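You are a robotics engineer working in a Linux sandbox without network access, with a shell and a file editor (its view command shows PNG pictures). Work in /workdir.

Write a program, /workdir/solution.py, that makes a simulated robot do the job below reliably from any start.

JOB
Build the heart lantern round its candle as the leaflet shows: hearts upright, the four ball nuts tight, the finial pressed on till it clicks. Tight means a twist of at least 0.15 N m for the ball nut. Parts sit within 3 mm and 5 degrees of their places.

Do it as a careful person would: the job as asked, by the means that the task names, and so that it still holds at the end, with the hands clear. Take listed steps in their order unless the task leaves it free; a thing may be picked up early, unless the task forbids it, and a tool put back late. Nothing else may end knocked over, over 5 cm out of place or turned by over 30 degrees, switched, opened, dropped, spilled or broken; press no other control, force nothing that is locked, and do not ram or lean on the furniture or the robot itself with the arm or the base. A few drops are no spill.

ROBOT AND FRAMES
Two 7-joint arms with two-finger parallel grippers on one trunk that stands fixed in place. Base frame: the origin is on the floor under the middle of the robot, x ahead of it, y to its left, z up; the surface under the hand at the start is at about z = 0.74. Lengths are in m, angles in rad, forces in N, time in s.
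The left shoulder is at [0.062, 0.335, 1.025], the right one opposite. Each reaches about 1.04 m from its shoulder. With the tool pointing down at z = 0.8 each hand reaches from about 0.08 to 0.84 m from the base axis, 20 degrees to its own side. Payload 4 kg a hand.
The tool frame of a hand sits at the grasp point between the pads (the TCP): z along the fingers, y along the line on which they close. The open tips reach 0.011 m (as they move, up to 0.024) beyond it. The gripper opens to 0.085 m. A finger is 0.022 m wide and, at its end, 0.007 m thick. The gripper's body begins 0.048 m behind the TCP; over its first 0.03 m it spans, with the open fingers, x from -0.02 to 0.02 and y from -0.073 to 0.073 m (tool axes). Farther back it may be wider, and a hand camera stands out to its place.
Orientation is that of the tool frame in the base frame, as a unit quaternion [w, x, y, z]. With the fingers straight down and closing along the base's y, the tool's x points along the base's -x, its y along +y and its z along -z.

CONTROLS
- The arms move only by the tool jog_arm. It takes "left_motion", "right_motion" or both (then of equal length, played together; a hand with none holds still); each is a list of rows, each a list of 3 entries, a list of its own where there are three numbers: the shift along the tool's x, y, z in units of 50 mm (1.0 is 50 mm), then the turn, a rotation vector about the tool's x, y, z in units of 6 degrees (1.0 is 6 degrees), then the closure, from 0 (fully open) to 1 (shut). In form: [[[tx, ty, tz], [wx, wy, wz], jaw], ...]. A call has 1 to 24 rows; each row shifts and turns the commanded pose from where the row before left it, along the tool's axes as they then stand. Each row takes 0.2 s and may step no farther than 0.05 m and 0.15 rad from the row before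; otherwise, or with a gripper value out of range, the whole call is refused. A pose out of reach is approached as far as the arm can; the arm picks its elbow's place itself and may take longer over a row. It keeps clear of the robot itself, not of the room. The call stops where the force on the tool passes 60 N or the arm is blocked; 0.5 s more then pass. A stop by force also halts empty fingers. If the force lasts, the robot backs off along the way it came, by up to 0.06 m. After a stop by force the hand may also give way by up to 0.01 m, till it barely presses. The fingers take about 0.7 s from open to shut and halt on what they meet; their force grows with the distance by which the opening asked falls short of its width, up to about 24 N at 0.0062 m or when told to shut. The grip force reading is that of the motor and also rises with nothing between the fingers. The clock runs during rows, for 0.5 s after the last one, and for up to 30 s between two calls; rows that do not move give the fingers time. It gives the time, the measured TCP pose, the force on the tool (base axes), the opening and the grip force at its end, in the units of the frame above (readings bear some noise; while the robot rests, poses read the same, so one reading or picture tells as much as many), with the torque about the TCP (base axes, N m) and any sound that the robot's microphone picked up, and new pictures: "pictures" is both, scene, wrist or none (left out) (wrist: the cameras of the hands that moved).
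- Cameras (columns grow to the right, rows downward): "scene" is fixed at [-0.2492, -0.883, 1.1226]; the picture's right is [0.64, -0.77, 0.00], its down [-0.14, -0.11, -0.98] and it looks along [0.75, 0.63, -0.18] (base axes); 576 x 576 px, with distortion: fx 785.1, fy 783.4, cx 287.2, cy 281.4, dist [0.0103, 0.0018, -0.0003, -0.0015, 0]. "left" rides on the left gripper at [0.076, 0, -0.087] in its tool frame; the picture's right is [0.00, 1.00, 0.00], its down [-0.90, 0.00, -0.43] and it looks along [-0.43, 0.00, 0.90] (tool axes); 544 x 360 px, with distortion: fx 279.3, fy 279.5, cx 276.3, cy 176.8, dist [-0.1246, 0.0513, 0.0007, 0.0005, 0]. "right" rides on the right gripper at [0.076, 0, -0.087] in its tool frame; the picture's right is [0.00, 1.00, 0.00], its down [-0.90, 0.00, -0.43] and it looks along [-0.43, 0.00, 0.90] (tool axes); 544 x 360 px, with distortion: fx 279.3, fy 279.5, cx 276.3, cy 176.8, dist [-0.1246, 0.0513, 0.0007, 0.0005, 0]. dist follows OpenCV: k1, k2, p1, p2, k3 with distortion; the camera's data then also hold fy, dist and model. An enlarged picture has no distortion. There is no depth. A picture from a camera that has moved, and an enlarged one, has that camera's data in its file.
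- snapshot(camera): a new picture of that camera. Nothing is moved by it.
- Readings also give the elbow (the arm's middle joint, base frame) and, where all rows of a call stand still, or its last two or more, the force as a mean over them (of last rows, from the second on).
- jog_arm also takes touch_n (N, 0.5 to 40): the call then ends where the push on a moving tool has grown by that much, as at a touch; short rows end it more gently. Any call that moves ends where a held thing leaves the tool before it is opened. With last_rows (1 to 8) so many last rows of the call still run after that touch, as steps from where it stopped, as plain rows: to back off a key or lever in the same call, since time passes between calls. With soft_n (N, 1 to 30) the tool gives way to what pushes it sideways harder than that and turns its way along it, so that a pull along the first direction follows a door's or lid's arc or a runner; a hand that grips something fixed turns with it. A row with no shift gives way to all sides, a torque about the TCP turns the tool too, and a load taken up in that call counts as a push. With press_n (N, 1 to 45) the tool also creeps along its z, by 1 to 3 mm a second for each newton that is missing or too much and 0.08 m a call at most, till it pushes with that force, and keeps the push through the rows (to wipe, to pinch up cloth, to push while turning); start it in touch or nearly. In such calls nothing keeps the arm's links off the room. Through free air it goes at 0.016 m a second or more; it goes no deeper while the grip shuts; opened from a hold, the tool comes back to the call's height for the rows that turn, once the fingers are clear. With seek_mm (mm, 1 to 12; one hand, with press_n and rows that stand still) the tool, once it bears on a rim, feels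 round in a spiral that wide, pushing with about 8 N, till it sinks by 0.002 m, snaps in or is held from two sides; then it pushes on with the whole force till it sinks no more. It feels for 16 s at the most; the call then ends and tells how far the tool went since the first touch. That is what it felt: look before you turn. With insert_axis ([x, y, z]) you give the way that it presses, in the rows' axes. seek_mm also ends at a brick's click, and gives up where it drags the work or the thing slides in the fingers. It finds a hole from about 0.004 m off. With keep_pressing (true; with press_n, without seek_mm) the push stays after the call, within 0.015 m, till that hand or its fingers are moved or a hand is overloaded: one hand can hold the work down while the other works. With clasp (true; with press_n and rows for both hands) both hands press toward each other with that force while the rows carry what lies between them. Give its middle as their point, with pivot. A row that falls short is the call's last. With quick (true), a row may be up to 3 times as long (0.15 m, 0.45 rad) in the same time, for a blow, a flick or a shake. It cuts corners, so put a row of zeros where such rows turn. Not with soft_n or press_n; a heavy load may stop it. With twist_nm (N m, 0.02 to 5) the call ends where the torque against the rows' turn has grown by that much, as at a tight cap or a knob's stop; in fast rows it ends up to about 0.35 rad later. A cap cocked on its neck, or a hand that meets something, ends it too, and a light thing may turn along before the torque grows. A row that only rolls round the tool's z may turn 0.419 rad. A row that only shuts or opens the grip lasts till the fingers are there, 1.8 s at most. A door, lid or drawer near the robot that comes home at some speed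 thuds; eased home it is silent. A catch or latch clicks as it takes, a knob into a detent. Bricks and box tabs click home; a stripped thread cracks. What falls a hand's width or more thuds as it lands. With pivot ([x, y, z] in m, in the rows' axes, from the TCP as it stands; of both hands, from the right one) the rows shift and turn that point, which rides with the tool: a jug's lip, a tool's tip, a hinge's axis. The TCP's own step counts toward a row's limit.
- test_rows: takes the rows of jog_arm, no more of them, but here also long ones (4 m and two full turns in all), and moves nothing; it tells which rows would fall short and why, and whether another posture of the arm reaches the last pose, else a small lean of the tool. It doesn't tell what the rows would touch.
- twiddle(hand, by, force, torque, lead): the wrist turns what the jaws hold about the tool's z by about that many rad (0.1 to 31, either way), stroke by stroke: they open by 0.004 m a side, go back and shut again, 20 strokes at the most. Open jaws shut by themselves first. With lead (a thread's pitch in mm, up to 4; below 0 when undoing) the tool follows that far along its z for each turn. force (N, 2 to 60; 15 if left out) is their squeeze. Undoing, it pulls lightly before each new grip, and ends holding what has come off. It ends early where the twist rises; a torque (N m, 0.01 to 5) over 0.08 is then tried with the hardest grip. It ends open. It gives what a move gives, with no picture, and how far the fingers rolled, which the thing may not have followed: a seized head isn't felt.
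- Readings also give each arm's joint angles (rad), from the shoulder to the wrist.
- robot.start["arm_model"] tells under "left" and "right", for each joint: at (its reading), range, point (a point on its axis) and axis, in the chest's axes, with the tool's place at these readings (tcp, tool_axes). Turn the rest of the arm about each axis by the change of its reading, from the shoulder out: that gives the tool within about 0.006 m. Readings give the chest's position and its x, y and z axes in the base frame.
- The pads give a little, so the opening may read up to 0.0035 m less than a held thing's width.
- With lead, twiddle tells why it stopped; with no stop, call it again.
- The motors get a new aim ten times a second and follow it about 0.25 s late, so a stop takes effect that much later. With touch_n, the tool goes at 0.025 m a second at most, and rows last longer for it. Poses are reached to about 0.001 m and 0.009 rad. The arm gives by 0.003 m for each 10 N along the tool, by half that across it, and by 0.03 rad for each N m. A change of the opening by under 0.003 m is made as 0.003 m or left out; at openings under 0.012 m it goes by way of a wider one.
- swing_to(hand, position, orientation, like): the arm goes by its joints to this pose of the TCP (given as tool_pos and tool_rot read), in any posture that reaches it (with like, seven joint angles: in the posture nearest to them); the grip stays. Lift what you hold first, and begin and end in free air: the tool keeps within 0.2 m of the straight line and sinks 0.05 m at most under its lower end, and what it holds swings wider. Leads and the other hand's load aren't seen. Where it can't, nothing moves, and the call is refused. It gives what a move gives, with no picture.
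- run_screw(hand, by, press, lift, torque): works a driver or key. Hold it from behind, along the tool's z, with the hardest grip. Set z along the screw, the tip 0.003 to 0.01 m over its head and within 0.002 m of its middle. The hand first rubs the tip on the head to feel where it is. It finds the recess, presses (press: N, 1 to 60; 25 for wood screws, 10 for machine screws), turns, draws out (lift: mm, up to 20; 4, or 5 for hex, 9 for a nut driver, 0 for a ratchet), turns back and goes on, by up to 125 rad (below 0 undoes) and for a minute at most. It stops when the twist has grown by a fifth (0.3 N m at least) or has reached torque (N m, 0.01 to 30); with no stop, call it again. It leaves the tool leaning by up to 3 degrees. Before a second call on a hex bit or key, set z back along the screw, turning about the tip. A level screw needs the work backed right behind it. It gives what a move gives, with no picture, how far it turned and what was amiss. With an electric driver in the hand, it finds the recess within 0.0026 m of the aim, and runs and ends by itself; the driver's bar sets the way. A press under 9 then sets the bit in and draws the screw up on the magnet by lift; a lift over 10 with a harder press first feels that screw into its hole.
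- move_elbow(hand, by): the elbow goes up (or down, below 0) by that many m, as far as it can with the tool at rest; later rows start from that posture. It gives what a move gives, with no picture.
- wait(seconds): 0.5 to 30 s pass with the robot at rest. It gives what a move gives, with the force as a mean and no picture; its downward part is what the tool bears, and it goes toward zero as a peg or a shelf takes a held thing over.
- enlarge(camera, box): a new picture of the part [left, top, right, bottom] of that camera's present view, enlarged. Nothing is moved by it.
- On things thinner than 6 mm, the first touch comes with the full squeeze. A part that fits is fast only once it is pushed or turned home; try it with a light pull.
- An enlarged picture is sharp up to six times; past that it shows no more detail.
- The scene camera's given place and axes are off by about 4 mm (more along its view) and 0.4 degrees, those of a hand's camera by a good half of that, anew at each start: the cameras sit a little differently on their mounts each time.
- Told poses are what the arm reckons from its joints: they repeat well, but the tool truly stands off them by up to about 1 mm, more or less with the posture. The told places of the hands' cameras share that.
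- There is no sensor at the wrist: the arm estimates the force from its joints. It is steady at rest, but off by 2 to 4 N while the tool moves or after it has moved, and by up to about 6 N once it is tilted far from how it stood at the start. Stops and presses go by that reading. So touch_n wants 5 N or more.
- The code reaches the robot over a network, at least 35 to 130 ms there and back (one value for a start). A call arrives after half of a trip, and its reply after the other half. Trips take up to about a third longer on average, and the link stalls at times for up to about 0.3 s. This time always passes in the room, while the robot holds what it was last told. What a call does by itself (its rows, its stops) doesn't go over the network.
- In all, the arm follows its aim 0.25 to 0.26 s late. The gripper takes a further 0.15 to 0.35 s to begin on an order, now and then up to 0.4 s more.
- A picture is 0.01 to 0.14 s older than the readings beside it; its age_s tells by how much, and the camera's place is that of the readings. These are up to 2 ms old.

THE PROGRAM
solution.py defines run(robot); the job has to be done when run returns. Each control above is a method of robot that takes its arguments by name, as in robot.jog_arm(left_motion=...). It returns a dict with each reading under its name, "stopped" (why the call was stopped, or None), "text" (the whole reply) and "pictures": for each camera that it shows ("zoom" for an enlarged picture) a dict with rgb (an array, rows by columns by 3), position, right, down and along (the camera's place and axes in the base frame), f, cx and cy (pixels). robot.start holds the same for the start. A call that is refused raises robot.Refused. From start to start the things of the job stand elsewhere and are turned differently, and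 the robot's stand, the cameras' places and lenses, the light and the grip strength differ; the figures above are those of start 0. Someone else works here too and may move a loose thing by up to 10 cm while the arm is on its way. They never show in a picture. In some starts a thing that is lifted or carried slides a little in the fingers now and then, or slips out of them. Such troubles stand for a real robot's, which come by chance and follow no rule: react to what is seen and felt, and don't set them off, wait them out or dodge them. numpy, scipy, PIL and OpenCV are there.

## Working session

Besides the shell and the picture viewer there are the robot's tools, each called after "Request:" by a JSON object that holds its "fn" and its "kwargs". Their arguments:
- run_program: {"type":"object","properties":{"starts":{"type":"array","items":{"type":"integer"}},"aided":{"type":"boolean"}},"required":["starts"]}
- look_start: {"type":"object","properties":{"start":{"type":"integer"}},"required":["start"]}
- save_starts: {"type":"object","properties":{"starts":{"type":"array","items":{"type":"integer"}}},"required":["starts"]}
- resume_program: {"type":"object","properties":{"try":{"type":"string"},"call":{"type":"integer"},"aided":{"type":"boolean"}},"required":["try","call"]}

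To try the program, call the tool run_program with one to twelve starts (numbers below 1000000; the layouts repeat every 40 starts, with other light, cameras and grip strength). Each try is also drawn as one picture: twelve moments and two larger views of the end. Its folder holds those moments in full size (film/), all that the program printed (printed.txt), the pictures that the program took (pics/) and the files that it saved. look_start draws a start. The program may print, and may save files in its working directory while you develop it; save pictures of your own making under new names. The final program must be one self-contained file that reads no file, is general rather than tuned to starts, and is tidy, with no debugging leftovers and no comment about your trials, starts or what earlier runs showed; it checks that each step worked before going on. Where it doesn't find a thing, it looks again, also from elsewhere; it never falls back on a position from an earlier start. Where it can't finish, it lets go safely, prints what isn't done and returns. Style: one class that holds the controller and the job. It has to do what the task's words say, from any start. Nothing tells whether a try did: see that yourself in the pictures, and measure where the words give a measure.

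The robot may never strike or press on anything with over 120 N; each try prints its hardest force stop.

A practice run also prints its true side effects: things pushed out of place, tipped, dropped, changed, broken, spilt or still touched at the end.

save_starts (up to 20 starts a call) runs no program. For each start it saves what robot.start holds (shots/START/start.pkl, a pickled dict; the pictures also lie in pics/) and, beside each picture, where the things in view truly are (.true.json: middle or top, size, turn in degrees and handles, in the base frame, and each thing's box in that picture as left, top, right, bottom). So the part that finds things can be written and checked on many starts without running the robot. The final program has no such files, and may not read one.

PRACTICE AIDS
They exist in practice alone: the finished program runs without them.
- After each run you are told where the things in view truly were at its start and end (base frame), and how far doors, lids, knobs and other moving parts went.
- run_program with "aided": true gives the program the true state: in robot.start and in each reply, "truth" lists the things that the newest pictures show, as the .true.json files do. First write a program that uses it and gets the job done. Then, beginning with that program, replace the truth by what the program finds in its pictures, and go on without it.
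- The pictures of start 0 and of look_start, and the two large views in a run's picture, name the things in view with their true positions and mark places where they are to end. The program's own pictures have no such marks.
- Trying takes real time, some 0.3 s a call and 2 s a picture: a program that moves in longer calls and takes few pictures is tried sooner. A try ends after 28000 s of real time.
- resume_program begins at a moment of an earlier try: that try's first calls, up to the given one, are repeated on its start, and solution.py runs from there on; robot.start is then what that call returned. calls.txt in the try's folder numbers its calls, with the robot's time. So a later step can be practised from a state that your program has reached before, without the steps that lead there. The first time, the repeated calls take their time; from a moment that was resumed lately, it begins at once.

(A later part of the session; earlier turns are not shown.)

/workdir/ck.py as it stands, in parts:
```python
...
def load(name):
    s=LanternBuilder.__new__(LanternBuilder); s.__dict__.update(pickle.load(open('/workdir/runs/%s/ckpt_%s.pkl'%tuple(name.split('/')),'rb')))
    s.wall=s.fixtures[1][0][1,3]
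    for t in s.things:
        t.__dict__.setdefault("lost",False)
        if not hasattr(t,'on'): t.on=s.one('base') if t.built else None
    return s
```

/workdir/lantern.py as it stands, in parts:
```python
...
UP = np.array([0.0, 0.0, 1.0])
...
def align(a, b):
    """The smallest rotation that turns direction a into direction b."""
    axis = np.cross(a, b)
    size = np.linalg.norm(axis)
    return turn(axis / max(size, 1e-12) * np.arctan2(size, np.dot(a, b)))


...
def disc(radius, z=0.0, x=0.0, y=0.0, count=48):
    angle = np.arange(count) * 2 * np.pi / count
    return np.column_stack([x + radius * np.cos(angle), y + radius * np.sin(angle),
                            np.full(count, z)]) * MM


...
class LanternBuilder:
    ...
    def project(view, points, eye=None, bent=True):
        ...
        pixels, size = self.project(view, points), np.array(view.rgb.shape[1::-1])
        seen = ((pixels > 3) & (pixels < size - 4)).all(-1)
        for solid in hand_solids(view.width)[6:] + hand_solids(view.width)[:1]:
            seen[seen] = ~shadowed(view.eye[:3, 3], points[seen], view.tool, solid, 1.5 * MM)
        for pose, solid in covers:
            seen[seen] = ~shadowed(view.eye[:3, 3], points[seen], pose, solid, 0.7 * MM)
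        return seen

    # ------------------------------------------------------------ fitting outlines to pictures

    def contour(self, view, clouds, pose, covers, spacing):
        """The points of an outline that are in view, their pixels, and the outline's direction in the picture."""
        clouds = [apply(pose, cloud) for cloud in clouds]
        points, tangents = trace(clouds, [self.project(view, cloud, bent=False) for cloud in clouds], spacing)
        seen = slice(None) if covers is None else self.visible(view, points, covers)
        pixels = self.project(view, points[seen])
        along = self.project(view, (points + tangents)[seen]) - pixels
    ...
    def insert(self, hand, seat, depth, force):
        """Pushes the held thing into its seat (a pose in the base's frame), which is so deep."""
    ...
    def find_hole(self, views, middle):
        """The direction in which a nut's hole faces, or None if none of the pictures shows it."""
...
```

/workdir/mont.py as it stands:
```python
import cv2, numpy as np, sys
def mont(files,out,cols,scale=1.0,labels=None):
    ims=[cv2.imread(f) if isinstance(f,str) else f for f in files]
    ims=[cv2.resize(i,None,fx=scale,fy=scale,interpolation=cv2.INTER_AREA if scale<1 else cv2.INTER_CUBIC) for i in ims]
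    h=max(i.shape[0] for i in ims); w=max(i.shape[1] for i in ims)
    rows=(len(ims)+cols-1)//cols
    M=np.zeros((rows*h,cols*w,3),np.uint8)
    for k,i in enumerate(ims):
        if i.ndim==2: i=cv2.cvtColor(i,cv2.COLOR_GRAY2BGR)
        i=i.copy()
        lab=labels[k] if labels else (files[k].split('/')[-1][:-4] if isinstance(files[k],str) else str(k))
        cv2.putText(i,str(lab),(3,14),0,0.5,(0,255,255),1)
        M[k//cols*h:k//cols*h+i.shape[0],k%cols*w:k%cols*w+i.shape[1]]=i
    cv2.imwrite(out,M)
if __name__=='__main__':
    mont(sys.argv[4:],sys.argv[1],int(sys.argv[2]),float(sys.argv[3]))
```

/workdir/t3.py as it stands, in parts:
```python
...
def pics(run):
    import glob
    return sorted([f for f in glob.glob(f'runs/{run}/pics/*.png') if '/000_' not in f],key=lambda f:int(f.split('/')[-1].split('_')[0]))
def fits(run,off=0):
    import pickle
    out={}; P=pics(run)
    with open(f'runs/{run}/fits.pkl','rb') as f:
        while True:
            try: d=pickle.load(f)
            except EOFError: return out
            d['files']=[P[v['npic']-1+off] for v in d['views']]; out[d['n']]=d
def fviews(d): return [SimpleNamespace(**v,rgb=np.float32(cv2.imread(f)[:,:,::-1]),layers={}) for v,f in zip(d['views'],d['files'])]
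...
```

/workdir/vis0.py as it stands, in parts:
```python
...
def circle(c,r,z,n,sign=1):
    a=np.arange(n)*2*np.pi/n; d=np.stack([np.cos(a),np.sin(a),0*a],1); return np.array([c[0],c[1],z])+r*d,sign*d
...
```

```bash
cd /workdir && python3 - <<'E'
import pickle,json,glob,numpy as np
d=pickle.load(open('shots/0/start.pkl','rb'))
m=d['arm_model']['left']
for k in m: print(k,np.round(m[k],4).tolist())
print(d['left_joint angles'])
E
sed -n 860,875p runs/032_start90/calls.txt | cut -c1-250; cat mock.py; cat ck.py
```

```text
at [0.4547, 0.4899, 0.9222, 1.3556, -0.385, 1.4797, -2.6969]
range [[-3.0543, 3.0543], [-2.1991, 2.1991], [-3.0543, 3.0543], [0.0349, 2.5307], [-3.0543, 3.0543], [-2.042, 2.042], [-3.0543, 3.0543]]
point [[0.06, 0.33, -0.1284], [0.0624, 0.3348, 0.0], [0.1541, 0.2971, 0.1856], [0.2454, 0.2482, 0.3689], [0.4353, 0.3317, 0.3479], [0.5307, 0.3768, 0.3384], [0.5309, 0.3769, 0.171]]
axis [[0.0, 0.0, -1.0], [0.4391, 0.8984, 0.0], [0.4227, -0.2066, 0.8824], [-0.3666, 0.8515, 0.375], [0.9, 0.4267, -0.0892], [-0.4284, 0.9036, 0.0009], [0.0011, 0.0015, -1.0]]
860 1770.0 s jog_arm
861 1774.6 s jog_arm
862 1776.0 s move_elbow
863 1776.1 s enlarge
864 1776.2 s enlarge
865 1777.2 s jog_arm
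866 1781.4 s jog_arm
867 1781.5 s enlarge
868 1782.5 s jog_arm
869 1786.7 s jog_arm
870 1788.3 s move_elbow
871 1788.4 s enlarge
872 1790.0 s jog_arm
873 1795.4 s jog_arm
874 1797.5 s jog_arm
875 1797.6 s snapshot
import pickle,sys,traceback
from lantern import *
import ck
def brief(T): return f"({T[0,3]*1e3:.0f},{T[1,3]*1e3:.0f},{T[2,3]*1e3:.0f}) y{np.degrees(yaw_of(T)):.0f} t{np.degrees(min(tilt_of(T),np.pi-tilt_of(T))):.0f}"
class Mock(LanternBuilder):
    loud=False; want=0
    def __init__(s,name):
        s.__dict__.update(ck.load(name).__dict__); s.robot=SimpleNamespace(Refused=KeyError); s.bias={h:np.zeros(3) for h in HANDS}; s.seen=dict(s.aim); s.P=dict(s.aim); s.rows=0
        for h in HANDS: s.sync(h)
    def sync(s,h):
        P=s.P[h]; s.reading[h+'_tool_pos']=P[:3,3].copy(); x,y,z,w=Rotation.from_matrix(P[:3,:3]).as_quat(); s.reading[h+'_tool_rot']=[w,x,y,z]
        s.reading[h+'_joint angles']=s.posture(h,P); s.reading[h+'_elbow']=s.shoulder[h]+.4*UP
    def call(s,control,**a):
        r={'stopped':None,'heard':'snap' if 'press_n' in a else None}
        if control=='twiddle': r.update({'stopped':'rose to the torque','fingers rolled':a['by']})
        for h in HANDS:
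            for t,w,j in a.get(h+'_motion',[]):
                s.P[h]=s.P[h]@frame(np.array(t)*.05,turn(np.array(w)*6*DEG)); s.rows+=1
                q=s.posture(h,s.P[h])
                if s.slack(h,s.P[h])<-.006 or abs(q[5])>2.08 or abs(q[3])>2.5 or abs(q[6])>2.95: print('   !!reach',h,brief(s.P[h]),q.round(2),round(s.slack(h,s.P[h]),3),[f.name for f in traceback.extract_stack()][-6:-2])
                s.reading[h+'_grip_width']=(1-j)*OPENING if j<1 else (girth(s.held[h].kind,inverse(s.held[h].grip)) if s.held[h] else s.want)
            s.sync(h)
            if s.loud and h+'_motion' in a: print('  ',h[0],brief(s.P[h]),s.posture(h,s.P[h]).round(1))
        return r
    def feel(s,hand,goal,force=8):
        t=s.held[hand]; who=sys._getframe(1).f_code.co_name
        if who=='fit_nut': goal=raised(goal,.008)
        if who=='insert': goal=raised(goal,.006)
        if who=='hand_over': s.want=.013
        s.move(hand,goal); return 0
    def plan(s,hand,thing,goals,holds=None):
        out=LanternBuilder.plan(s,hand,thing,goals,holds)
        if out[1] is not None: s.want=girth(thing.kind,out[1])-.001
        return out
    def spot(s,*a): pass
    def meeting(s,t,h):
        p=LanternBuilder.meeting(s,t,h); print("   meet",*[brief(p@x) for x in h]); return p
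    def look(s,hand): return SimpleNamespace(tool=s.P[hand])
    def sight(s,hand): s.seen[hand]=s.P[hand]; return s.held[hand].grip,1
    def find_stud(s,hand,seat): return (s.one('base').pose@seat)[:3,3]
    def examine(s,nut):
        if not s.round_views(nut): s.put_aside(nut); print('   aside')
        s.use('left')
        for p in s.round_views(nut): s.travel('left',p)
        if not hasattr(nut,'ex'):
            nut.ex=1
            if s.tilts: t=s.tilts.pop(); nut.pose=frame([*nut.pose[:2,3],s.surface(nut.pose[:3,3])],yaw=np.random.rand()*6)@tipped(t*DEG)
        return .009
if __name__=='__main__':
    for name in sys.argv[1:]:
        s=Mock(name); s.tilts=[120,160]; print(name)
        for nm,step,*a in s.steps()[13:]:
            try: step(*a)
            except Trouble as e: print('  ',nm,e); break
        else: s.withdraw(); print('  ok',s.rows)
import pickle
from lantern import *
np.set_printoptions(suppress=True,precision=3,linewidth=200)
def load(name):
    s=LanternBuilder.__new__(LanternBuilder); s.__dict__.update(pickle.load(open('/workdir/runs/%s/ckpt_%s.pkl'%tuple(name.split('/')),'rb')))
    s.wall=s.fixtures[1][0][1,3]
    for t in s.things:
        t.__dict__.setdefault("lost",False)
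        if not hasattr(t,'on'): t.on=s.one('base') if t.built else None
    return sTraceback (most recent call last):
  File "<stdin>", line 4, in <module>
    return _wrapfunc(a, 'round', decimals=decimals, out=out)
    return _wrapit(obj, method, *args, **kwds)
    result = getattr(arr, method)(*args, **kwds)
numpy._core._exceptions._UFuncOutputCastingError: Cannot cast ufunc 'multiply' output from dtype('float64') to dtype('bool') with casting rule 'same_kind'
```

```bash
cd /workdir && cat t3.py | head -60; python3 - <<'E'
import t3,cv2,numpy as np
from lantern import *
import ck
s=ck.load('032_start90/the_roof')
F=[d for d in t3.fits('032_start90') if len(d['views'])==3]
print(len(F),[d['n'] for d in F])
E
```

```text
import json,sv
from lantern import *
import lantern
def jview(f):
    d=json.load(open(f[:-4]+'.json')); d['rgb']=cv2.imread(f)[:,:,::-1]
    s=LanternBuilder.__new__(LanternBuilder); s.mount={'left':np.eye(4)}; s.reading={'left_grip_width':0.085}
    return s.view_of('left',d)
def orth(v,c,z,half,res,yaw=0):
    g=np.arange(-half,half,res); X,Y=np.meshgrid(g,g)
    P=apply(frame([c[0],c[1],z],yaw=yaw),np.stack([-Y,-X,0*X],-1))
    u=LanternBuilder.project(v,P).astype(np.float32)
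    return cv2.remap(v.rgb[:,:,::-1].astype(np.uint8),u[...,0],u[...,1],cv2.INTER_CUBIC)
def grid(im,step):
    im=im.copy(); n=im.shape[0]//2
    for k in range(-40,41):
        p=int(n+k*step); ov=im.copy(); cv2.line(ov,(p,0),(p,9999),(255,255,0),1); cv2.line(ov,(0,p),(9999,p),(255,255,0),1); im=cv2.addWeighted(ov,.6 if k==0 else .2,im,.4 if k==0 else .8,0)
    return im
if __name__=='__main__':
    v=jview('runs/003_start0/pics/022_zoom.png')
    m=(v.rgb[...,0]>2.2*v.rgb[...,1]); ys,xs=np.nonzero(m)
    ray=v.eye[:3,:3]@np.r_[(np.array([xs.mean(),ys.mean()])-v.middle)/v.focus,1]; c=v.eye[:3,3]+ray*(0.7475-v.eye[2,3])/ray[2]; print(c,v.eye[:3,3])
    a=grid(orth(v,c,0.7475,0.035,0.0001,np.radians(-137)),50)
    V=sv.load(0)
    b=grid(orth(V[0],(0.59,-0.301),0.778,0.0875,0.00025,np.radians(4)),40)
    cv2.imwrite('v/a.png',np.hstack([a,b]))
    for k in (0,9,11,13):
        print(k,[ (t['name'],t['centre'],t['size'],t['yaw'],t['tilt']) for v in sv.load(k) for t in v.truth or [] if 'finial' in t['name']][:1])
def cview(run,k,ck,hand='left',width=0.05):
    """k-th picture taken (1-based)"""
    import pickle,glob
    d=pickle.load(open(ck if '/' in ck else f'runs/{run}/ckpt_{ck}.pkl','rb'))
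    s=LanternBuilder.__new__(LanternBuilder); s.__dict__.update(d); s.reading[hand+'_grip_width']=width
    f=pics(run)[k-1]; p=json.load(open(f[:-4]+'.json')); p['rgb']=cv2.imread(f)[:,:,::-1]
    return s,s.view_of(hand,p)
def pics(run):
    import glob
    return sorted([f for f in glob.glob(f'runs/{run}/pics/*.png') if '/000_' not in f],key=lambda f:int(f.split('/')[-1].split('_')[0]))
def fits(run,off=0):
    import pickle
    out={}; P=pics(run)
    with open(f'runs/{run}/fits.pkl','rb') as f:
        while True:
            try: d=pickle.load(f)
            except EOFError: return out
            d['files']=[P[v['npic']-1+off] for v in d['views']]; out[d['n']]=d
def fviews(d): return [SimpleNamespace(**v,rgb=np.float32(cv2.imread(f)[:,:,::-1]),layers={}) for v,f in zip(d['views'],d['files'])]
S=LanternBuilder.__new__(LanternBuilder)
def polar(v,T,z,r0,r1,res=0.02):
    r=np.arange(r0,r1,res); a=np.arange(0,360,.5)*DEG
    P=np.stack([np.outer(r,np.cos(a)),np.outer(r,np.sin(a)),np.full((len(r),len(a)),z)],-1)*MM
    u=np.float32(LanternBuilder.project(v,apply(T,P))); im=cv2.remap(v.rgb[:,:,::-1].astype(np.uint8),u,None,cv2.INTER_CUBIC)
    for k in range(int(r0)+1,int(r1)+1):
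        y=int((k-r0)/res); cv2.line(im,(0,y),(720,y),(255,255,0),1); cv2.putText(im,str(k),(2,y-2),0,.4,(0,255,255))
    return imTraceback (most recent call last):
  File "<stdin>", line 5, in <module>
TypeError: 'int' object is not subscriptable
```

```bash
cd /workdir && cat > t26.py <<'E'
import t3,cv2,numpy as np,sys
from lantern import *
import ck
run=sys.argv[1]; a,b=int(sys.argv[2]),int(sys.argv[3])
s=ck.load(run+'/the_roof')
F=[d for d in t3.fits(run).values() if len(d['views'])==3 and len(d['outlines'])==1 and len(d['outlines'][0][0][0])==500]
print(len(F))
cols=[]
for d in F[a:b]:
    V=t3.fviews(d); c=d['out'][0][:3,3]; h=s.find_hole(V,c); ims=[]
    for v in V:
        u=s.project(v,c); r=int(0.016*v.focus[0]/np.linalg.norm(v.eye[:3,3]-c))
        im=np.ascontiguousarray(v.rgb[:,:,::-1].astype(np.uint8))
        if h is not None:
            for p in s.project(v,c+disc(3.2,9,count=10)@align(UP,h).T): cv2.circle(im,tuple(np.int32(p)),1,(0,255,0),-1)
        im=cv2.getRectSubPix(im,(2*r,2*r),tuple(map(float,u))); ims.append(cv2.resize(im,(190,190),interpolation=cv2.INTER_CUBIC))
    col=np.vstack(ims); cv2.putText(col,'%d %s'%(d['n'],'-' if h is None else '%.0f/%.0f'%(np.degrees(np.arccos(-h[2])),np.degrees(np.arctan2(h[1],h[0])))),(3,14),0,.5,(255,255,0)); cols.append(col)
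cv2.imwrite('v/a.png',np.hstack(cols))
E
python3 t26.py 032_start90 0 8
```

```text
22
```

View /workdir/v/a.png

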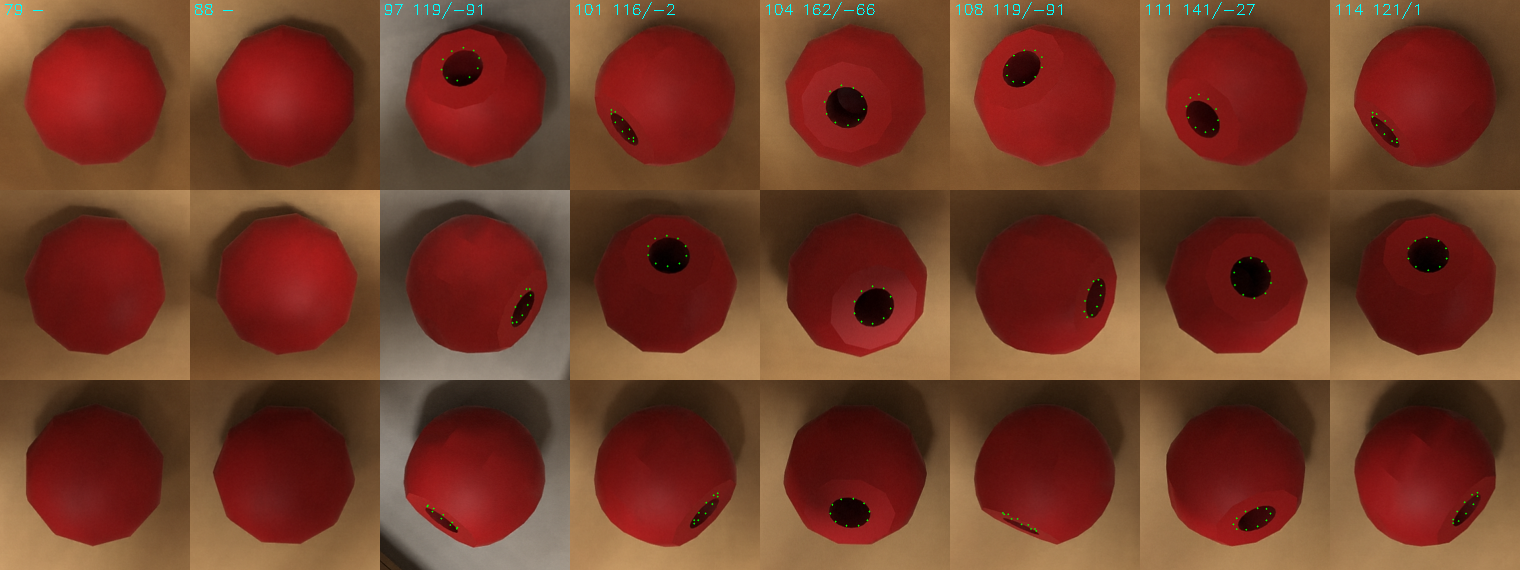

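```bash
cd /workdir && grep -n "TROUBLE" runs/032_start80/log.txt | cut -c1-140; n=$(grep -n "TROUBLE #575" runs/032_start80/log.txt | cut -d: -f1); sed -n $((n-26)),$((n+1))p runs/032_start80/log.txt | cut -c1-330; echo; n=$(grep -n "TROUBLE #428" runs/032_start89/log.txt | cut -d: -f1); sed -n $((n-30)),$((n+1))p runs/032_start89/log.txt | cut -c1-330
```

```text
46:  TROUBLE #60 the base wasn't found | <module>>run>stretch>attempt>survey
90:  TROUBLE #118 the base wasn't found | <module>>run>stretch>attempt>survey
137:  TROUBLE #171 the finial isn't where it was | put_aside>shift>take>grasp>spot
653:  TROUBLE #575 a nut didn't run down its stud | <module>>run>stretch>attempt>fit_nut
703:  TROUBLE #642 the nut wasn't found again | attempt>regroup>regroup>recover>recover
  #555 t1222 l  (667.2,398.6,783.4) y0.1 t0.4 F [-0.3, 0.5, 0.7] Mz 0.17 w23.5 q-0.3,-0.1   
  #556 t1223 l  (667.2,398.1,795.5) y0.1 t0.4 F [-0.2, -0.3, -0.1] Mz -0.11 w23.5 q-0.4,-0.1   
  #557 t1226 l  (667.5,398.7,977.9) y0.1 t0.4 F [0.3, 0.0, -0.1] Mz -0.16 w23.5 q-0.4,-0.0   
  #558 t1228 l  (589.8,54.1,978.5) y44.7 t0.4 F [-0.4, 0.6, -0.1] Mz -0.07 w23.5 q-0.2,-1.3   
  #559 t1229 l  (589.6,54.0,959.0) y44.7 t0.4 F [-0.8, -0.5, 0.4] Mz -0.01 w23.5 q-0.2,-1.4   
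  locate roof 0.89 (533.5,-1.1,888.0) y-0.5 t0.0
  fit105 spot #560 (534.6,-1.5,888.0) y-0.4 t0.0 d [ 1.1 -0.4  0. ] q0.85
  fit106 find_stud #561 (589.2,53.4,896.0) y-0.4 t0.0 d [-0.8  0.3  0. ] q1.00
  fit107 sight #562 (589.8,53.9,940.4) y44.5 t0.1 d [0.3 0.5 0.8] q1.00
  fit108 sight #562 (589.8,53.9,940.4) y44.5 t0.1 d [0.3 0.5 0.8] q1.00
  SIGHT #562 nut [ 0.6 -0.2 -0.8] 0.0deg q1.00
  #563 t1232 l  (589.9,53.2,935.2) y44.7 t0.4 F [0.1, 0.0, 0.7] Mz -0.15 w23.5 q-0.2,-1.4   
  #564 t1233 l  (589.3,53.0,930.2) y44.7 t0.4 F [-1.2, -1.2, 1.2] Mz 0.0 w23.5 q-0.2,-1.4 {'touch_n': 5} STOP 3: touch 
  fit109 sight #565 (589.7,53.5,911.6) y44.5 t0.0 d [0.  0.1 0.1] q1.00
  fit110 sight #565 (589.7,53.5,911.6) y44.5 t0.0 d [0.  0.1 0.1] q1.00
  SIGHT #565 nut [ 0.1 -0.  -0.1] 0.0deg q1.00
  #566 t1294 l twiddle (588.5,54.2,929.8) y144.3 t0.8 F [0.8, -0.3, 0.0] Mz 0.07 w35.5 q-0.8,2.9 {'by': 31, 'force': 15, 'torque': 0.06, 'lead': 1.0}  {'fingers rolled': 13.963, 'strokes': 5}
  #567 t1362 l twiddle (587.9,54.6,929.7) y154.3 t0.6 F [-0.2, -1.1, 0.7] Mz 0.02 w36.5 q-0.7,2.8 {'by': 31, 'force': 15, 'torque': 0.06, 'lead': 1.0}  {'fingers rolled': 12.392, 'strokes': 5}
  #568 t1394 l twiddle (588.3,53.4,941.3) y-26.0 t0.6 F [0.6, 0.7, 2.1] Mz -0.17 w0.0 q-0.0,-0.1 {'by': 21.645, 'force': 15, 'torque': 0.06, 'lead': 1.0} the grip shut on nothing {'fingers rolled': 3.142, 'strokes': 2}
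  #569 t1421 l twiddle (588.3,53.8,941.4) y-37.9 t0.7 F [-0.2, -1.3, 0.9] Mz 0.06 w0.0 q-0.1,0.1 {'by': 18.503, 'force': 15, 'torque': 0.06, 'lead': 1.0} the grip shut on nothing {'fingers rolled': 0.157, 'strokes': 2}
  #570 t1423 l twiddle (588.3,53.8,941.4) y-37.9 t0.7 F [-0.2, -1.1, 0.9] Mz 0.05 w0.0 q-0.1,0.1 {'by': 18.346, 'force': 15, 'torque': 0.06, 'lead': 1.0} the jaws are shut, and hold nothing {'fingers rolled': 0.0, 'strokes': 0}
  #571 t1425 l twiddle (588.3,53.8,941.4) y-37.9 t0.7 F [-0.1, -1.1, 0.8] Mz 0.06 w0.0 q-0.1,0.1 {'by': 18.346, 'force': 15, 'torque': 0.06, 'lead': 1.0} the jaws are shut, and hold nothing {'fingers rolled': 0.0, 'strokes': 0}
  #572 t1427 l twiddle (588.3,53.8,941.4) y-37.9 t0.7 F [-0.1, -1.1, 0.9] Mz 0.06 w0.0 q-0.1,0.1 {'by': 18.346, 'force': 15, 'torque': 0.06, 'lead': 1.0} the jaws are shut, and hold nothing {'fingers rolled': 0.0, 'strokes': 0}
  #573 t1429 l twiddle (588.3,53.8,941.4) y-37.9 t0.7 F [-0.2, -1.2, 0.9] Mz 0.07 w0.0 q-0.1,0.1 {'by': 18.346, 'force': 15, 'torque': 0.06, 'lead': 1.0} the jaws are shut, and hold nothing {'fingers rolled': 0.0, 'strokes': 0}
  #574 t1430 l  (588.2,53.6,940.8) y-37.9 t0.7 F [-0.8, -1.2, 0.4] Mz -0.09 w41.3 q-0.1,0.1   
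  #575 t1432 l  (587.7,52.9,990.9) y-37.9 t0.6 F [0.0, -1.0, 0.7] Mz -0.06 w41.3 q-0.1,0.1   
  TROUBLE #575 a nut didn't run down its stud | <module>>run>stretch>attempt>fit_nut
== CKPT trouble4 call 576 t 1431.8 real 4711

  locate roof 0.78 (492.0,-8.7,888.0) y0.1 t0.0
  fit93 spot #408 (490.3,-8.7,888.0) y0.0 t0.0 d [-1.7  0.   0. ] q0.75
  fit94 find_stud #409 (545.9,-64.4,896.0) y0.0 t0.0 d [ 0.6 -0.7  0. ] q0.96
  fit95 sight #410 (546.5,-64.5,937.1) y30.1 t0.2 d [0.1 0.4 0.2] q0.90
  fit96 sight #410 (546.5,-64.5,937.1) y30.1 t0.2 d [0.1 0.4 0.2] q0.90
  SIGHT #410 nut [ 0.3 -0.3 -0.2] 0.0deg q0.90
  #411 t829 l  (546.7,-64.5,934.0) y30.4 t0.2 F [-0.1, -0.6, 1.6] Mz 0.17 w23.6 q0.0,-1.2   
  #412 t830 l  (547.3,-65.0,928.9) y30.4 t0.0 F [-0.9, -0.5, 1.2] Mz 0.27 w23.6 q0.0,-1.2 {'touch_n': 5} STOP 3: touch 
  fit97 sight #413 (546.7,-65.0,911.3) y30.1 t0.0 d [-0.1 -0.1  0.6] q0.92
  fit98 sight #413 (546.8,-65.0,911.4) y30.1 t0.0 d [-0.1 -0.   0. ] q0.92
  SIGHT #413 nut [-0.1  0.  -0.6] 0.0deg q0.92
  #414 t832 l  (546.2,-64.0,942.6) y30.4 t0.2 F [-0.8, -1.3, 1.1] Mz 0.24 w23.6 q0.0,-1.2   
  fit99 sight #415 (545.9,-64.4,925.2) y30.1 t0.1 d [-0.2 -0.1 -0.2] q0.92
  fit100 sight #415 (545.9,-64.4,925.2) y30.1 t0.1 d [-0.2 -0.1 -0.2] q0.92
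  SIGHT #415 nut [-0.2  0.   0.2] 0.0deg q0.92
  #416 t833 l  (546.4,-64.0,933.4) y30.4 t0.2 F [-1.0, 0.2, 2.4] Mz 0.25 w23.6 q0.0,-1.2   
  #417 t834 l  (546.8,-64.3,929.0) y30.4 t0.2 F [-1.6, 0.5, 2.4] Mz 0.32 w23.6 q0.0,-1.2 {'touch_n': 5} STOP 3: touch 
  fit101 sight #418 (546.7,-64.3,911.6) y30.1 t0.2 d [0.3 0.2 0.7] q0.90
  fit102 sight #418 (546.7,-64.3,911.6) y30.1 t0.2 d [0.3 0.2 0.1] q0.89
  SIGHT #418 nut [ 0.4 -0.  -0.7] 0.0deg q0.90
  #419 t858 l twiddle (546.9,-64.8,926.8) y-39.8 t0.1 F [2.1, 0.6, 1.6] Mz 0.23 w0.0 q-0.2,-0.1 {'by': 31, 'force': 15, 'torque': 0.06, 'lead': 1.0} the grip shut on nothing {'fingers rolled': 4.363, 'strokes': 2}
  #420 t860 l twiddle (547.0,-64.8,926.8) y-39.8 t0.1 F [2.1, 0.5, 1.5] Mz 0.22 w0.0 q-0.2,-0.1 {'by': 31, 'force': 15, 'torque': 0.06, 'lead': 1.0} the jaws are shut, and hold nothing {'fingers rolled': 0.0, 'strokes': 0}
  #421 t862 l twiddle (546.9,-64.8,926.8) y-39.8 t0.1 F [2.1, 0.5, 1.6] Mz 0.22 w0.0 q-0.2,-0.1 {'by': 31, 'force': 15, 'torque': 0.06, 'lead': 1.0} the jaws are shut, and hold nothing {'fingers rolled': 0.0, 'strokes': 0}
  #422 t864 l twiddle (546.9,-64.8,926.8) y-39.8 t0.1 F [2.0, 0.6, 1.5] Mz 0.22 w0.0 q-0.2,-0.1 {'by': 31, 'force': 15, 'torque': 0.06, 'lead': 1.0} the jaws are shut, and hold nothing {'fingers rolled': 0.0, 'strokes': 0}
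  #423 t866 l twiddle (546.9,-64.8,926.8) y-39.8 t0.1 F [2.0, 0.6, 1.5] Mz 0.22 w0.0 q-0.2,-0.1 {'by': 31, 'force': 15, 'torque': 0.06, 'lead': 1.0} the jaws are shut, and hold nothing {'fingers rolled': 0.0, 'strokes': 0}
  #424 t868 l twiddle (546.9,-64.8,926.8) y-39.8 t0.1 F [1.9, 0.6, 1.5] Mz 0.21 w0.0 q-0.2,-0.1 {'by': 31, 'force': 15, 'torque': 0.06, 'lead': 1.0} the jaws are shut, and hold nothing {'fingers rolled': 0.0, 'strokes': 0}
  #425 t870 l twiddle (546.9,-64.8,926.8) y-39.8 t0.1 F [1.9, 0.6, 1.6] Mz 0.21 w0.0 q-0.2,-0.1 {'by': 31, 'force': 15, 'torque': 0.06, 'lead': 1.0} the jaws are shut, and hold nothing {'fingers rolled': 0.0, 'strokes': 0}
  #426 t872 l twiddle (547.0,-64.8,926.8) y-39.8 t0.1 F [1.8, 0.7, 1.5] Mz 0.21 w0.0 q-0.2,-0.1 {'by': 31, 'force': 15, 'torque': 0.06, 'lead': 1.0} the jaws are shut, and hold nothing {'fingers rolled': 0.0, 'strokes': 0}
  #427 t874 l  (546.9,-64.8,926.8) y-39.8 t0.1 F [1.9, 0.7, 1.6] Mz 0.21 w41.2 q-0.2,-0.1   
  #428 t875 l  (547.0,-65.0,976.9) y-39.8 t0.1 F [1.0, -1.1, 1.0] Mz 0.05 w41.2 q-0.2,-0.1   
  TROUBLE #428 a nut didn't run down its stud | <module>>run>stretch>attempt>fit_nut
== CKPT trouble2 call 429 t 874.9 real 2623
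```

```bash
cd /workdir && grep -h twiddle runs/032_start8[0126789]/log.txt | sed -E 's/ y-?[0-9.]+ t[0-9.]+ F \[[^]]*\]//; s/w[0-9.]+ q[-0-9.,]+//; s/.force.: 15, //; s/, .lead.: 1.0//' | cut -c1-200 | head -60
```

```text
  #502 t820 l twiddle (479.0,-58.4,928.6) Mz -0.1  {'by': 31, 'torque': 0.06}  {'fingers rolled': 13.963, 'strokes': 5}
  #503 t887 l twiddle (479.4,-56.8,928.8) Mz -0.06  {'by': 31, 'torque': 0.06}  {'fingers rolled': 12.566, 'strokes': 5}
  #504 t958 l twiddle (479.4,-56.5,928.1) Mz -0.06  {'by': 21.471, 'torque': 0.06} the twist at the wrist rose to the torque asked for {'fingers rolled': 10.263, 'strokes': 6}
  #534 t1071 l twiddle (589.3,-56.2,926.9) Mz -0.22  {'by': 31, 'torque': 0.06}  {'fingers rolled': 16.755, 'strokes': 6}
  #535 t1139 l twiddle (588.2,-55.7,925.4) Mz -0.06  {'by': 31, 'torque': 0.06}  {'fingers rolled': 12.566, 'strokes': 5}
  #536 t1191 l twiddle (588.2,-56.2,925.4) Mz 0.08  {'by': 18.679, 'torque': 0.06} the twist at the wrist rose to the torque asked for {'fingers rolled': 6.72, 'strokes': 5}
  #566 t1294 l twiddle (588.5,54.2,929.8) Mz 0.07  {'by': 31, 'torque': 0.06}  {'fingers rolled': 13.963, 'strokes': 5}
  #567 t1362 l twiddle (587.9,54.6,929.7) Mz 0.02  {'by': 31, 'torque': 0.06}  {'fingers rolled': 12.392, 'strokes': 5}
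  #568 t1394 l twiddle (588.3,53.4,941.3) Mz -0.17  {'by': 21.645, 'torque': 0.06} the grip shut on nothing {'fingers rolled': 3.142, 'strokes': 2}
  #569 t1421 l twiddle (588.3,53.8,941.4) Mz 0.06  {'by': 18.503, 'torque': 0.06} the grip shut on nothing {'fingers rolled': 0.157, 'strokes': 2}
  #570 t1423 l twiddle (588.3,53.8,941.4) Mz 0.05  {'by': 18.346, 'torque': 0.06} the jaws are shut, and hold nothing {'fingers rolled': 0.0, 'strokes': 0}
  #571 t1425 l twiddle (588.3,53.8,941.4) Mz 0.06  {'by': 18.346, 'torque': 0.06} the jaws are shut, and hold nothing {'fingers rolled': 0.0, 'strokes': 0}
  #572 t1427 l twiddle (588.3,53.8,941.4) Mz 0.06  {'by': 18.346, 'torque': 0.06} the jaws are shut, and hold nothing {'fingers rolled': 0.0, 'strokes': 0}
  #573 t1429 l twiddle (588.3,53.8,941.4) Mz 0.07  {'by': 18.346, 'torque': 0.06} the jaws are shut, and hold nothing {'fingers rolled': 0.0, 'strokes': 0}
  #339 t580 l twiddle (435.8,-55.8,926.2) Mz -0.11  {'by': 31, 'torque': 0.06}  {'fingers rolled': 13.963, 'strokes': 5}
  #340 t650 l twiddle (436.4,-54.1,925.1) Mz -0.16  {'by': 31, 'torque': 0.06}  {'fingers rolled': 12.566, 'strokes': 5}
  #341 t720 l twiddle (435.9,-54.4,924.8) Mz -0.01  {'by': 21.471, 'torque': 0.06} the twist at the wrist rose to the torque asked for {'fingers rolled': 10.245, 'strokes': 6}
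  #371 t836 l twiddle (545.9,-54.6,926.0) Mz -0.1  {'by': 31, 'torque': 0.06}  {'fingers rolled': 16.93, 'strokes': 6}
  #372 t904 l twiddle (546.2,-53.7,924.5) Mz -0.09  {'by': 31, 'torque': 0.06}  {'fingers rolled': 12.566, 'strokes': 5}
  #373 t959 l twiddle (547.0,-53.7,924.5) Mz -0.13  {'by': 18.504, 'torque': 0.06} the twist at the wrist rose to the torque asked for {'fingers rolled': 7.121, 'strokes': 5}
  #404 t1062 l twiddle (545.8,57.2,926.0) Mz 0.04  {'by': 31, 'torque': 0.06}  {'fingers rolled': 14.137, 'strokes': 5}
  #405 t1123 l twiddle (545.8,56.8,924.5) Mz -0.07  {'by': 31, 'torque': 0.06}  {'fingers rolled': 12.392, 'strokes': 5}
  #406 t1189 l twiddle (546.2,58.4,923.6) Mz -0.05  {'by': 21.471, 'torque': 0.06} the twist at the wrist rose to the torque asked for {'fingers rolled': 9.844, 'strokes': 6}
  #436 t1305 l twiddle (438.0,57.3,926.4) Mz -0.03  {'by': 31, 'torque': 0.06}  {'fingers rolled': 17.453, 'strokes': 6}
  #437 t1371 l twiddle (438.1,57.6,924.4) Mz 0.03  {'by': 30.547, 'torque': 0.06}  {'fingers rolled': 12.566, 'strokes': 5}
  #438 t1424 l twiddle (437.5,56.8,923.2) Mz -0.06  {'by': 17.981, 'torque': 0.06} the twist at the wrist rose to the torque asked for {'fingers rolled': 6.51, 'strokes': 5}
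  #454 t1460 r twiddle (439.5,-52.3,921.7) Mz 0.06  {'by': 1.5, 'torque': 0.22} the twist at the wrist rose to the torque asked for {'fingers rolled': 0.471, 'strokes': 2}
  #473 t1498 r twiddle (549.7,-51.9,923.7) Mz 0.17  {'by': 1.5, 'torque': 0.22} the twist at the wrist rose to the torque asked for {'fingers rolled': 0.681, 'strokes': 2}
  #492 t1541 l twiddle (546.9,57.0,922.6) Mz 0.01  {'by': 1.5, 'torque': 0.22} the twist at the wrist rose to the torque asked for {'fingers rolled': 0.82, 'strokes': 2}
  #511 t1578 l twiddle (437.0,57.3,923.7) Mz -0.03  {'by': 1.5, 'torque': 0.22} the twist at the wrist rose to the torque asked for {'fingers rolled': 0.209, 'strokes': 2}
  #371 t620 l twiddle (435.8,-55.5,926.6) Mz -0.05  {'by': 31, 'torque': 0.06}  {'fingers rolled': 13.963, 'strokes': 5}
  #372 t688 l twiddle (437.0,-56.0,924.6) Mz -0.17  {'by': 31, 'torque': 0.06}  {'fingers rolled': 12.392, 'strokes': 5}
  #373 t758 l twiddle (435.4,-55.1,923.6) Mz -0.03  {'by': 21.645, 'torque': 0.06} the twist at the wrist rose to the torque asked for {'fingers rolled': 10.263, 'strokes': 6}
  #403 t860 l twiddle (546.0,-54.5,926.8) Mz -0.14  {'by': 31, 'torque': 0.06}  {'fingers rolled': 13.788, 'strokes': 5}
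  #404 t929 l twiddle (546.1,-54.9,924.5) Mz 0.04  {'by': 31, 'torque': 0.06}  {'fingers rolled': 12.566, 'strokes': 5}
  #405 t999 l twiddle (544.9,-54.0,923.1) Mz -0.14  {'by': 21.646, 'torque': 0.06} the twist at the wrist rose to the torque asked for {'fingers rolled': 10.367, 'strokes': 6}
  #436 t1101 l twiddle (545.2,55.3,927.4) Mz 0.06  {'by': 31, 'torque': 0.06}  {'fingers rolled': 14.137, 'strokes': 5}
  #437 t1169 l twiddle (546.0,56.7,925.2) Mz -0.2  {'by': 31, 'torque': 0.06}  {'fingers rolled': 12.392, 'strokes': 5}
  #438 t1239 l twiddle (545.2,56.0,922.1) Mz -0.05  {'by': 21.471, 'torque': 0.06} the twist at the wrist rose to the torque asked for {'fingers rolled': 10.105, 'strokes': 6}
  #483 t1376 l twiddle (436.0,58.0,925.9) Mz -0.01  {'by': 31, 'torque': 0.06}  {'fingers rolled': 17.453, 'strokes': 6}
  #484 t1438 l twiddle (436.0,58.0,924.2) Mz 0.11  {'by': 30.547, 'torque': 0.06}  {'fingers rolled': 12.566, 'strokes': 5}
  #485 t1489 l twiddle (436.7,58.3,923.3) Mz -0.06  {'by': 17.981, 'torque': 0.06} the twist at the wrist rose to the torque asked for {'fingers rolled': 6.51, 'strokes': 5}
  #501 t1526 r twiddle (434.1,-51.2,922.9) Mz -0.03  {'by': 1.5, 'torque': 0.22} the twist at the wrist rose to the torque asked for {'fingers rolled': 0.925, 'strokes': 2}
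  #523 t1570 r twiddle (542.5,-53.8,921.5) Mz -0.06  {'by': 1.5, 'torque': 0.22} the twist at the wrist rose to the torque asked for {'fingers rolled': 1.292, 'strokes': 2}
  #542 t1611 l twiddle (547.5,57.1,922.0) Mz -0.1  {'by': 1.5, 'torque': 0.22} the twist at the wrist rose to the torque asked for {'fingers rolled': 0.838, 'strokes': 2}
  #561 t1645 l twiddle (438.4,58.9,923.3) Mz -0.11  {'by': 1.5, 'torque': 0.22}  {'fingers rolled': 1.501, 'strokes': 2}
  #562 t1662 l twiddle (437.8,58.8,922.5) Mz 0.06  {'by': 1.5, 'torque': 0.22} the twist at the wrist rose to the torque asked for {'fingers rolled': 1.03, 'strokes': 2}
  #305 t535 l twiddle (433.9,-46.0,928.4) Mz 0.0  {'by': 31, 'torque': 0.06}  {'fingers rolled': 14.137, 'strokes': 5}
  #306 t603 l twiddle (432.8,-43.1,927.8) Mz 0.02  {'by': 31, 'torque': 0.06}  {'fingers rolled': 12.566, 'strokes': 5}
  #307 t674 l twiddle (433.4,-44.3,928.3) Mz -0.02  {'by': 21.297, 'torque': 0.06} the twist at the wrist rose to the torque asked for {'fingers rolled': 10.088, 'strokes': 6}
  #376 t827 l twiddle (543.4,-45.9,928.0) Mz 0.11  {'by': 31, 'torque': 0.06}  {'fingers rolled': 13.788, 'strokes': 5}
  #377 t895 l twiddle (543.6,-45.5,926.9) Mz 0.02  {'by': 31, 'torque': 0.06}  {'fingers rolled': 12.566, 'strokes': 5}
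  #378 t967 l twiddle (543.2,-44.8,926.4) Mz 0.13  {'by': 21.646, 'torque': 0.06} the twist at the wrist rose to the torque asked for {'fingers rolled': 10.263, 'strokes': 6}
  #409 t1074 l twiddle (545.0,66.0,928.2) Mz 0.08  {'by': 31, 'torque': 0.06}  {'fingers rolled': 14.137, 'strokes': 5}
  #410 t1140 l twiddle (544.2,65.4,927.6) Mz 0.11  {'by': 31, 'torque': 0.06}  {'fingers rolled': 12.392, 'strokes': 5}
  #411 t1208 l twiddle (544.2,65.5,926.6) Mz 0.04  {'by': 21.471, 'torque': 0.06} the twist at the wrist rose to the torque asked for {'fingers rolled': 9.669, 'strokes': 6}
  #441 t1309 l twiddle (435.9,67.9,928.4) Mz 0.1  {'by': 31, 'torque': 0.06}  {'fingers rolled': 14.312, 'strokes': 5}
  #442 t1374 l twiddle (435.2,68.3,927.6) Mz 0.07  {'by': 31, 'torque': 0.06}  {'fingers rolled': 12.566, 'strokes': 5}
  #443 t1437 l twiddle (434.7,68.6,927.4) Mz 0.03  {'by': 21.122, 'torque': 0.06} the twist at the wrist rose to the torque asked for {'fingers rolled': 9.652, 'strokes': 6}
  #460 t1477 r twiddle (434.0,-40.4,922.4) Mz 0.26  {'by': 1.5, 'torque': 0.22} the twist at the wrist rose to the torque asked for {'fingers rolled': 0.89, 'strokes': 2}
```

```bash
cd /workdir && n=$(grep -n "TROUBLE #428" runs/032_start89/log.txt | cut -d: -f1); sed -n $((n+1)),\$p runs/032_start89/log.txt | grep -v "^  #" | cut -c1-200; ls runs/032_start89/ runs/032_start89/film | grep -v -E "^(fit|ckpt)"; ls runs/032_start89/pics | grep png | sort -n | awk -F_ '$1>405 && $1<445' | tr '\n' ' '; cd runs/032_start89; python3 ../../mont.py ../../v/a.png 3 0.62 fit094*.jpg fit097*.jpg fit101*.jpg pics/43[0-9]_zoom.png pics/429_scene.png
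```

```text
== CKPT trouble2 call 429 t 874.9 real 2623
  TROUBLE #495 the nut wasn't found again | attempt>regroup>regroup>recover>recover
== CKPT trouble call 498 t 952.9 real 2760
== CKPT end call 498 t 952.9 real 2760
runs/032_start89/:
calls.txt
film
film.png
log.txt
pics
printed.txt
solution.py

runs/032_start89/film:
00_0s.png
01_50s.png
02_83s.png
03_110s.png
04_154s.png
05_209s.png
06_291s.png
07_403s.png
08_560s.png
09_718s.png
10_875s.png
11_954s.png
408_zoom.png 412_zoom.png 420_zoom.png 421_zoom.png 422_zoom.png 426_zoom.png 438_zoom.png 439_zoom.png 442_zoom.png [ WARN:0@0.024] global loadsave.cpp:275 findDecoder imread_('pics/429_scene.png'): can't open/read file: check file path/integrity
Traceback (most recent call last):
  File "/workdir/runs/032_start89/../../mont.py", line 16, in <module>
    mont(sys.argv[4:],sys.argv[1],int(sys.argv[2]),float(sys.argv[3]))
    ~~~~^^^^^^^^^^^^^^^^^^^^^^^^^^^^^^^^^^^^^^^^^^^^^^^^^^^^^^^^^^^^^^
  File "/workdir/runs/032_start89/../../mont.py", line 4, in mont
    ims=[cv2.resize(i,None,fx=scale,fy=scale,interpolation=cv2.INTER_AREA if scale<1 else cv2.INTER_CUBIC) for i in ims]
         ~~~~~~~~~~^^^^^^^^^^^^^^^^^^^^^^^^^^^^^^^^^^^^^^^^^^^^^^^^^^^^^^^^^^^^^^^^^^^^^^^^^^^^^^^^^^^^^^^
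cv2.error: OpenCV(4.12.0) /io/opencv/modules/imgproc/src/resize.cpp:4208: error: (-215:Assertion failed) !ssize.empty() in function 'resize'
```

View /workdir/v/a.png

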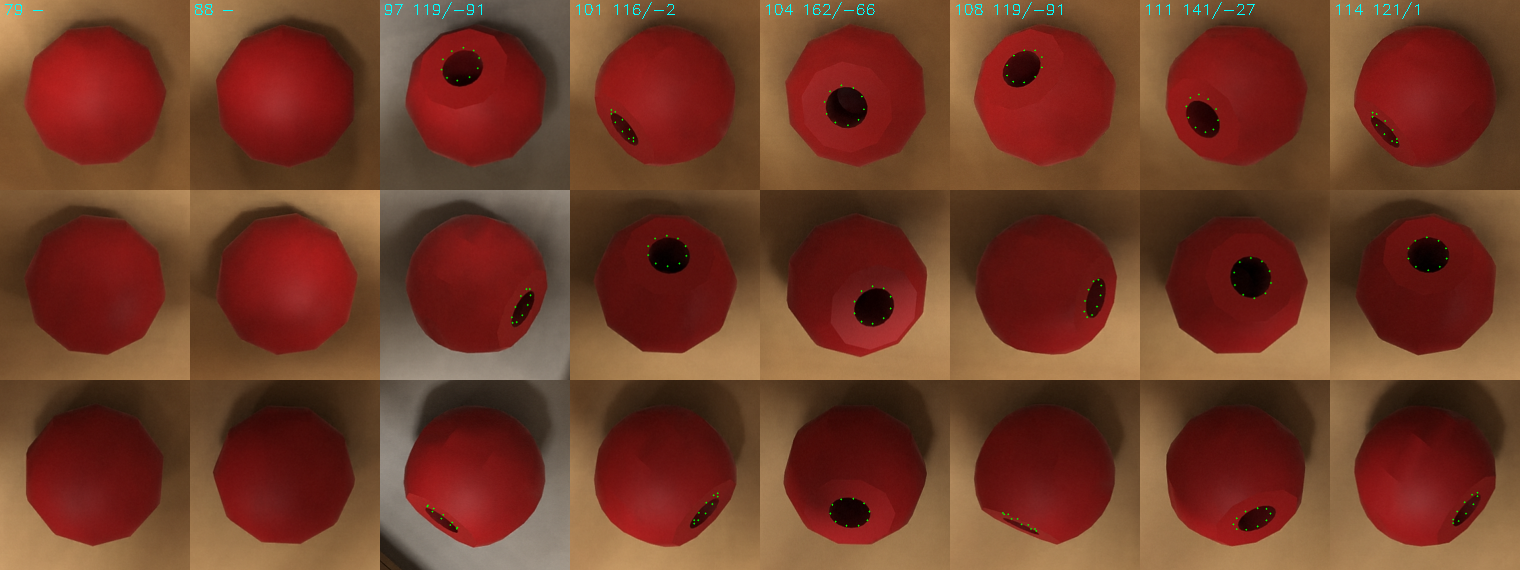

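```bash
cd /workdir/runs/032_start89; python3 ../../mont.py ../../v/a.png 3 0.62 fit094*.jpg fit097*.jpg fit101*.jpg; ls pics | grep png | sort -n | awk -F_ '$1>440' | tr '\n' ' ' ; python3 - <<'E'
import sys; sys.path.insert(0,'/workdir')
import os; os.chdir('/workdir')
import t3
F=t3.fits('032_start89'); print(F[101]['files'], max(F))
P=t3.pics('032_start89'); k=P.index(F[101]['files'][0]); print(P[k:k+6])
os.system('python3 mont.py v/b.png 3 0.9 '+' '.join(P[k+2:k+5])+'; python3 mont.py v/c.png 1 1 v/a.png v/b.png')
E
```

```text
442_zoom.png 446_zoom.png 449_zoom.png 457_zoom.png 458_zoom.png 459_zoom.png 462_zoom.png 465_zoom.png 468_zoom.png 479_scene.png 484_zoom.png 487_zoom.png 490_zoom.png 493_right.png 496_right.png 501_left.png 504_left.png 507_left.png 512_right.png 515_right.png 521_left.png 524_left.png 527_left.png 532_right.png 535_right.png 540_left.png 543_left.png 546_left.png 547_scene.png 548_left.png 549_right.png ['runs/032_start89/pics/468_zoom.png'] 102
['runs/032_start89/pics/468_zoom.png', 'runs/032_start89/pics/479_scene.png', 'runs/032_start89/pics/484_zoom.png', 'runs/032_start89/pics/487_zoom.png', 'runs/032_start89/pics/490_zoom.png', 'runs/032_start89/pics/493_right.png']
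```

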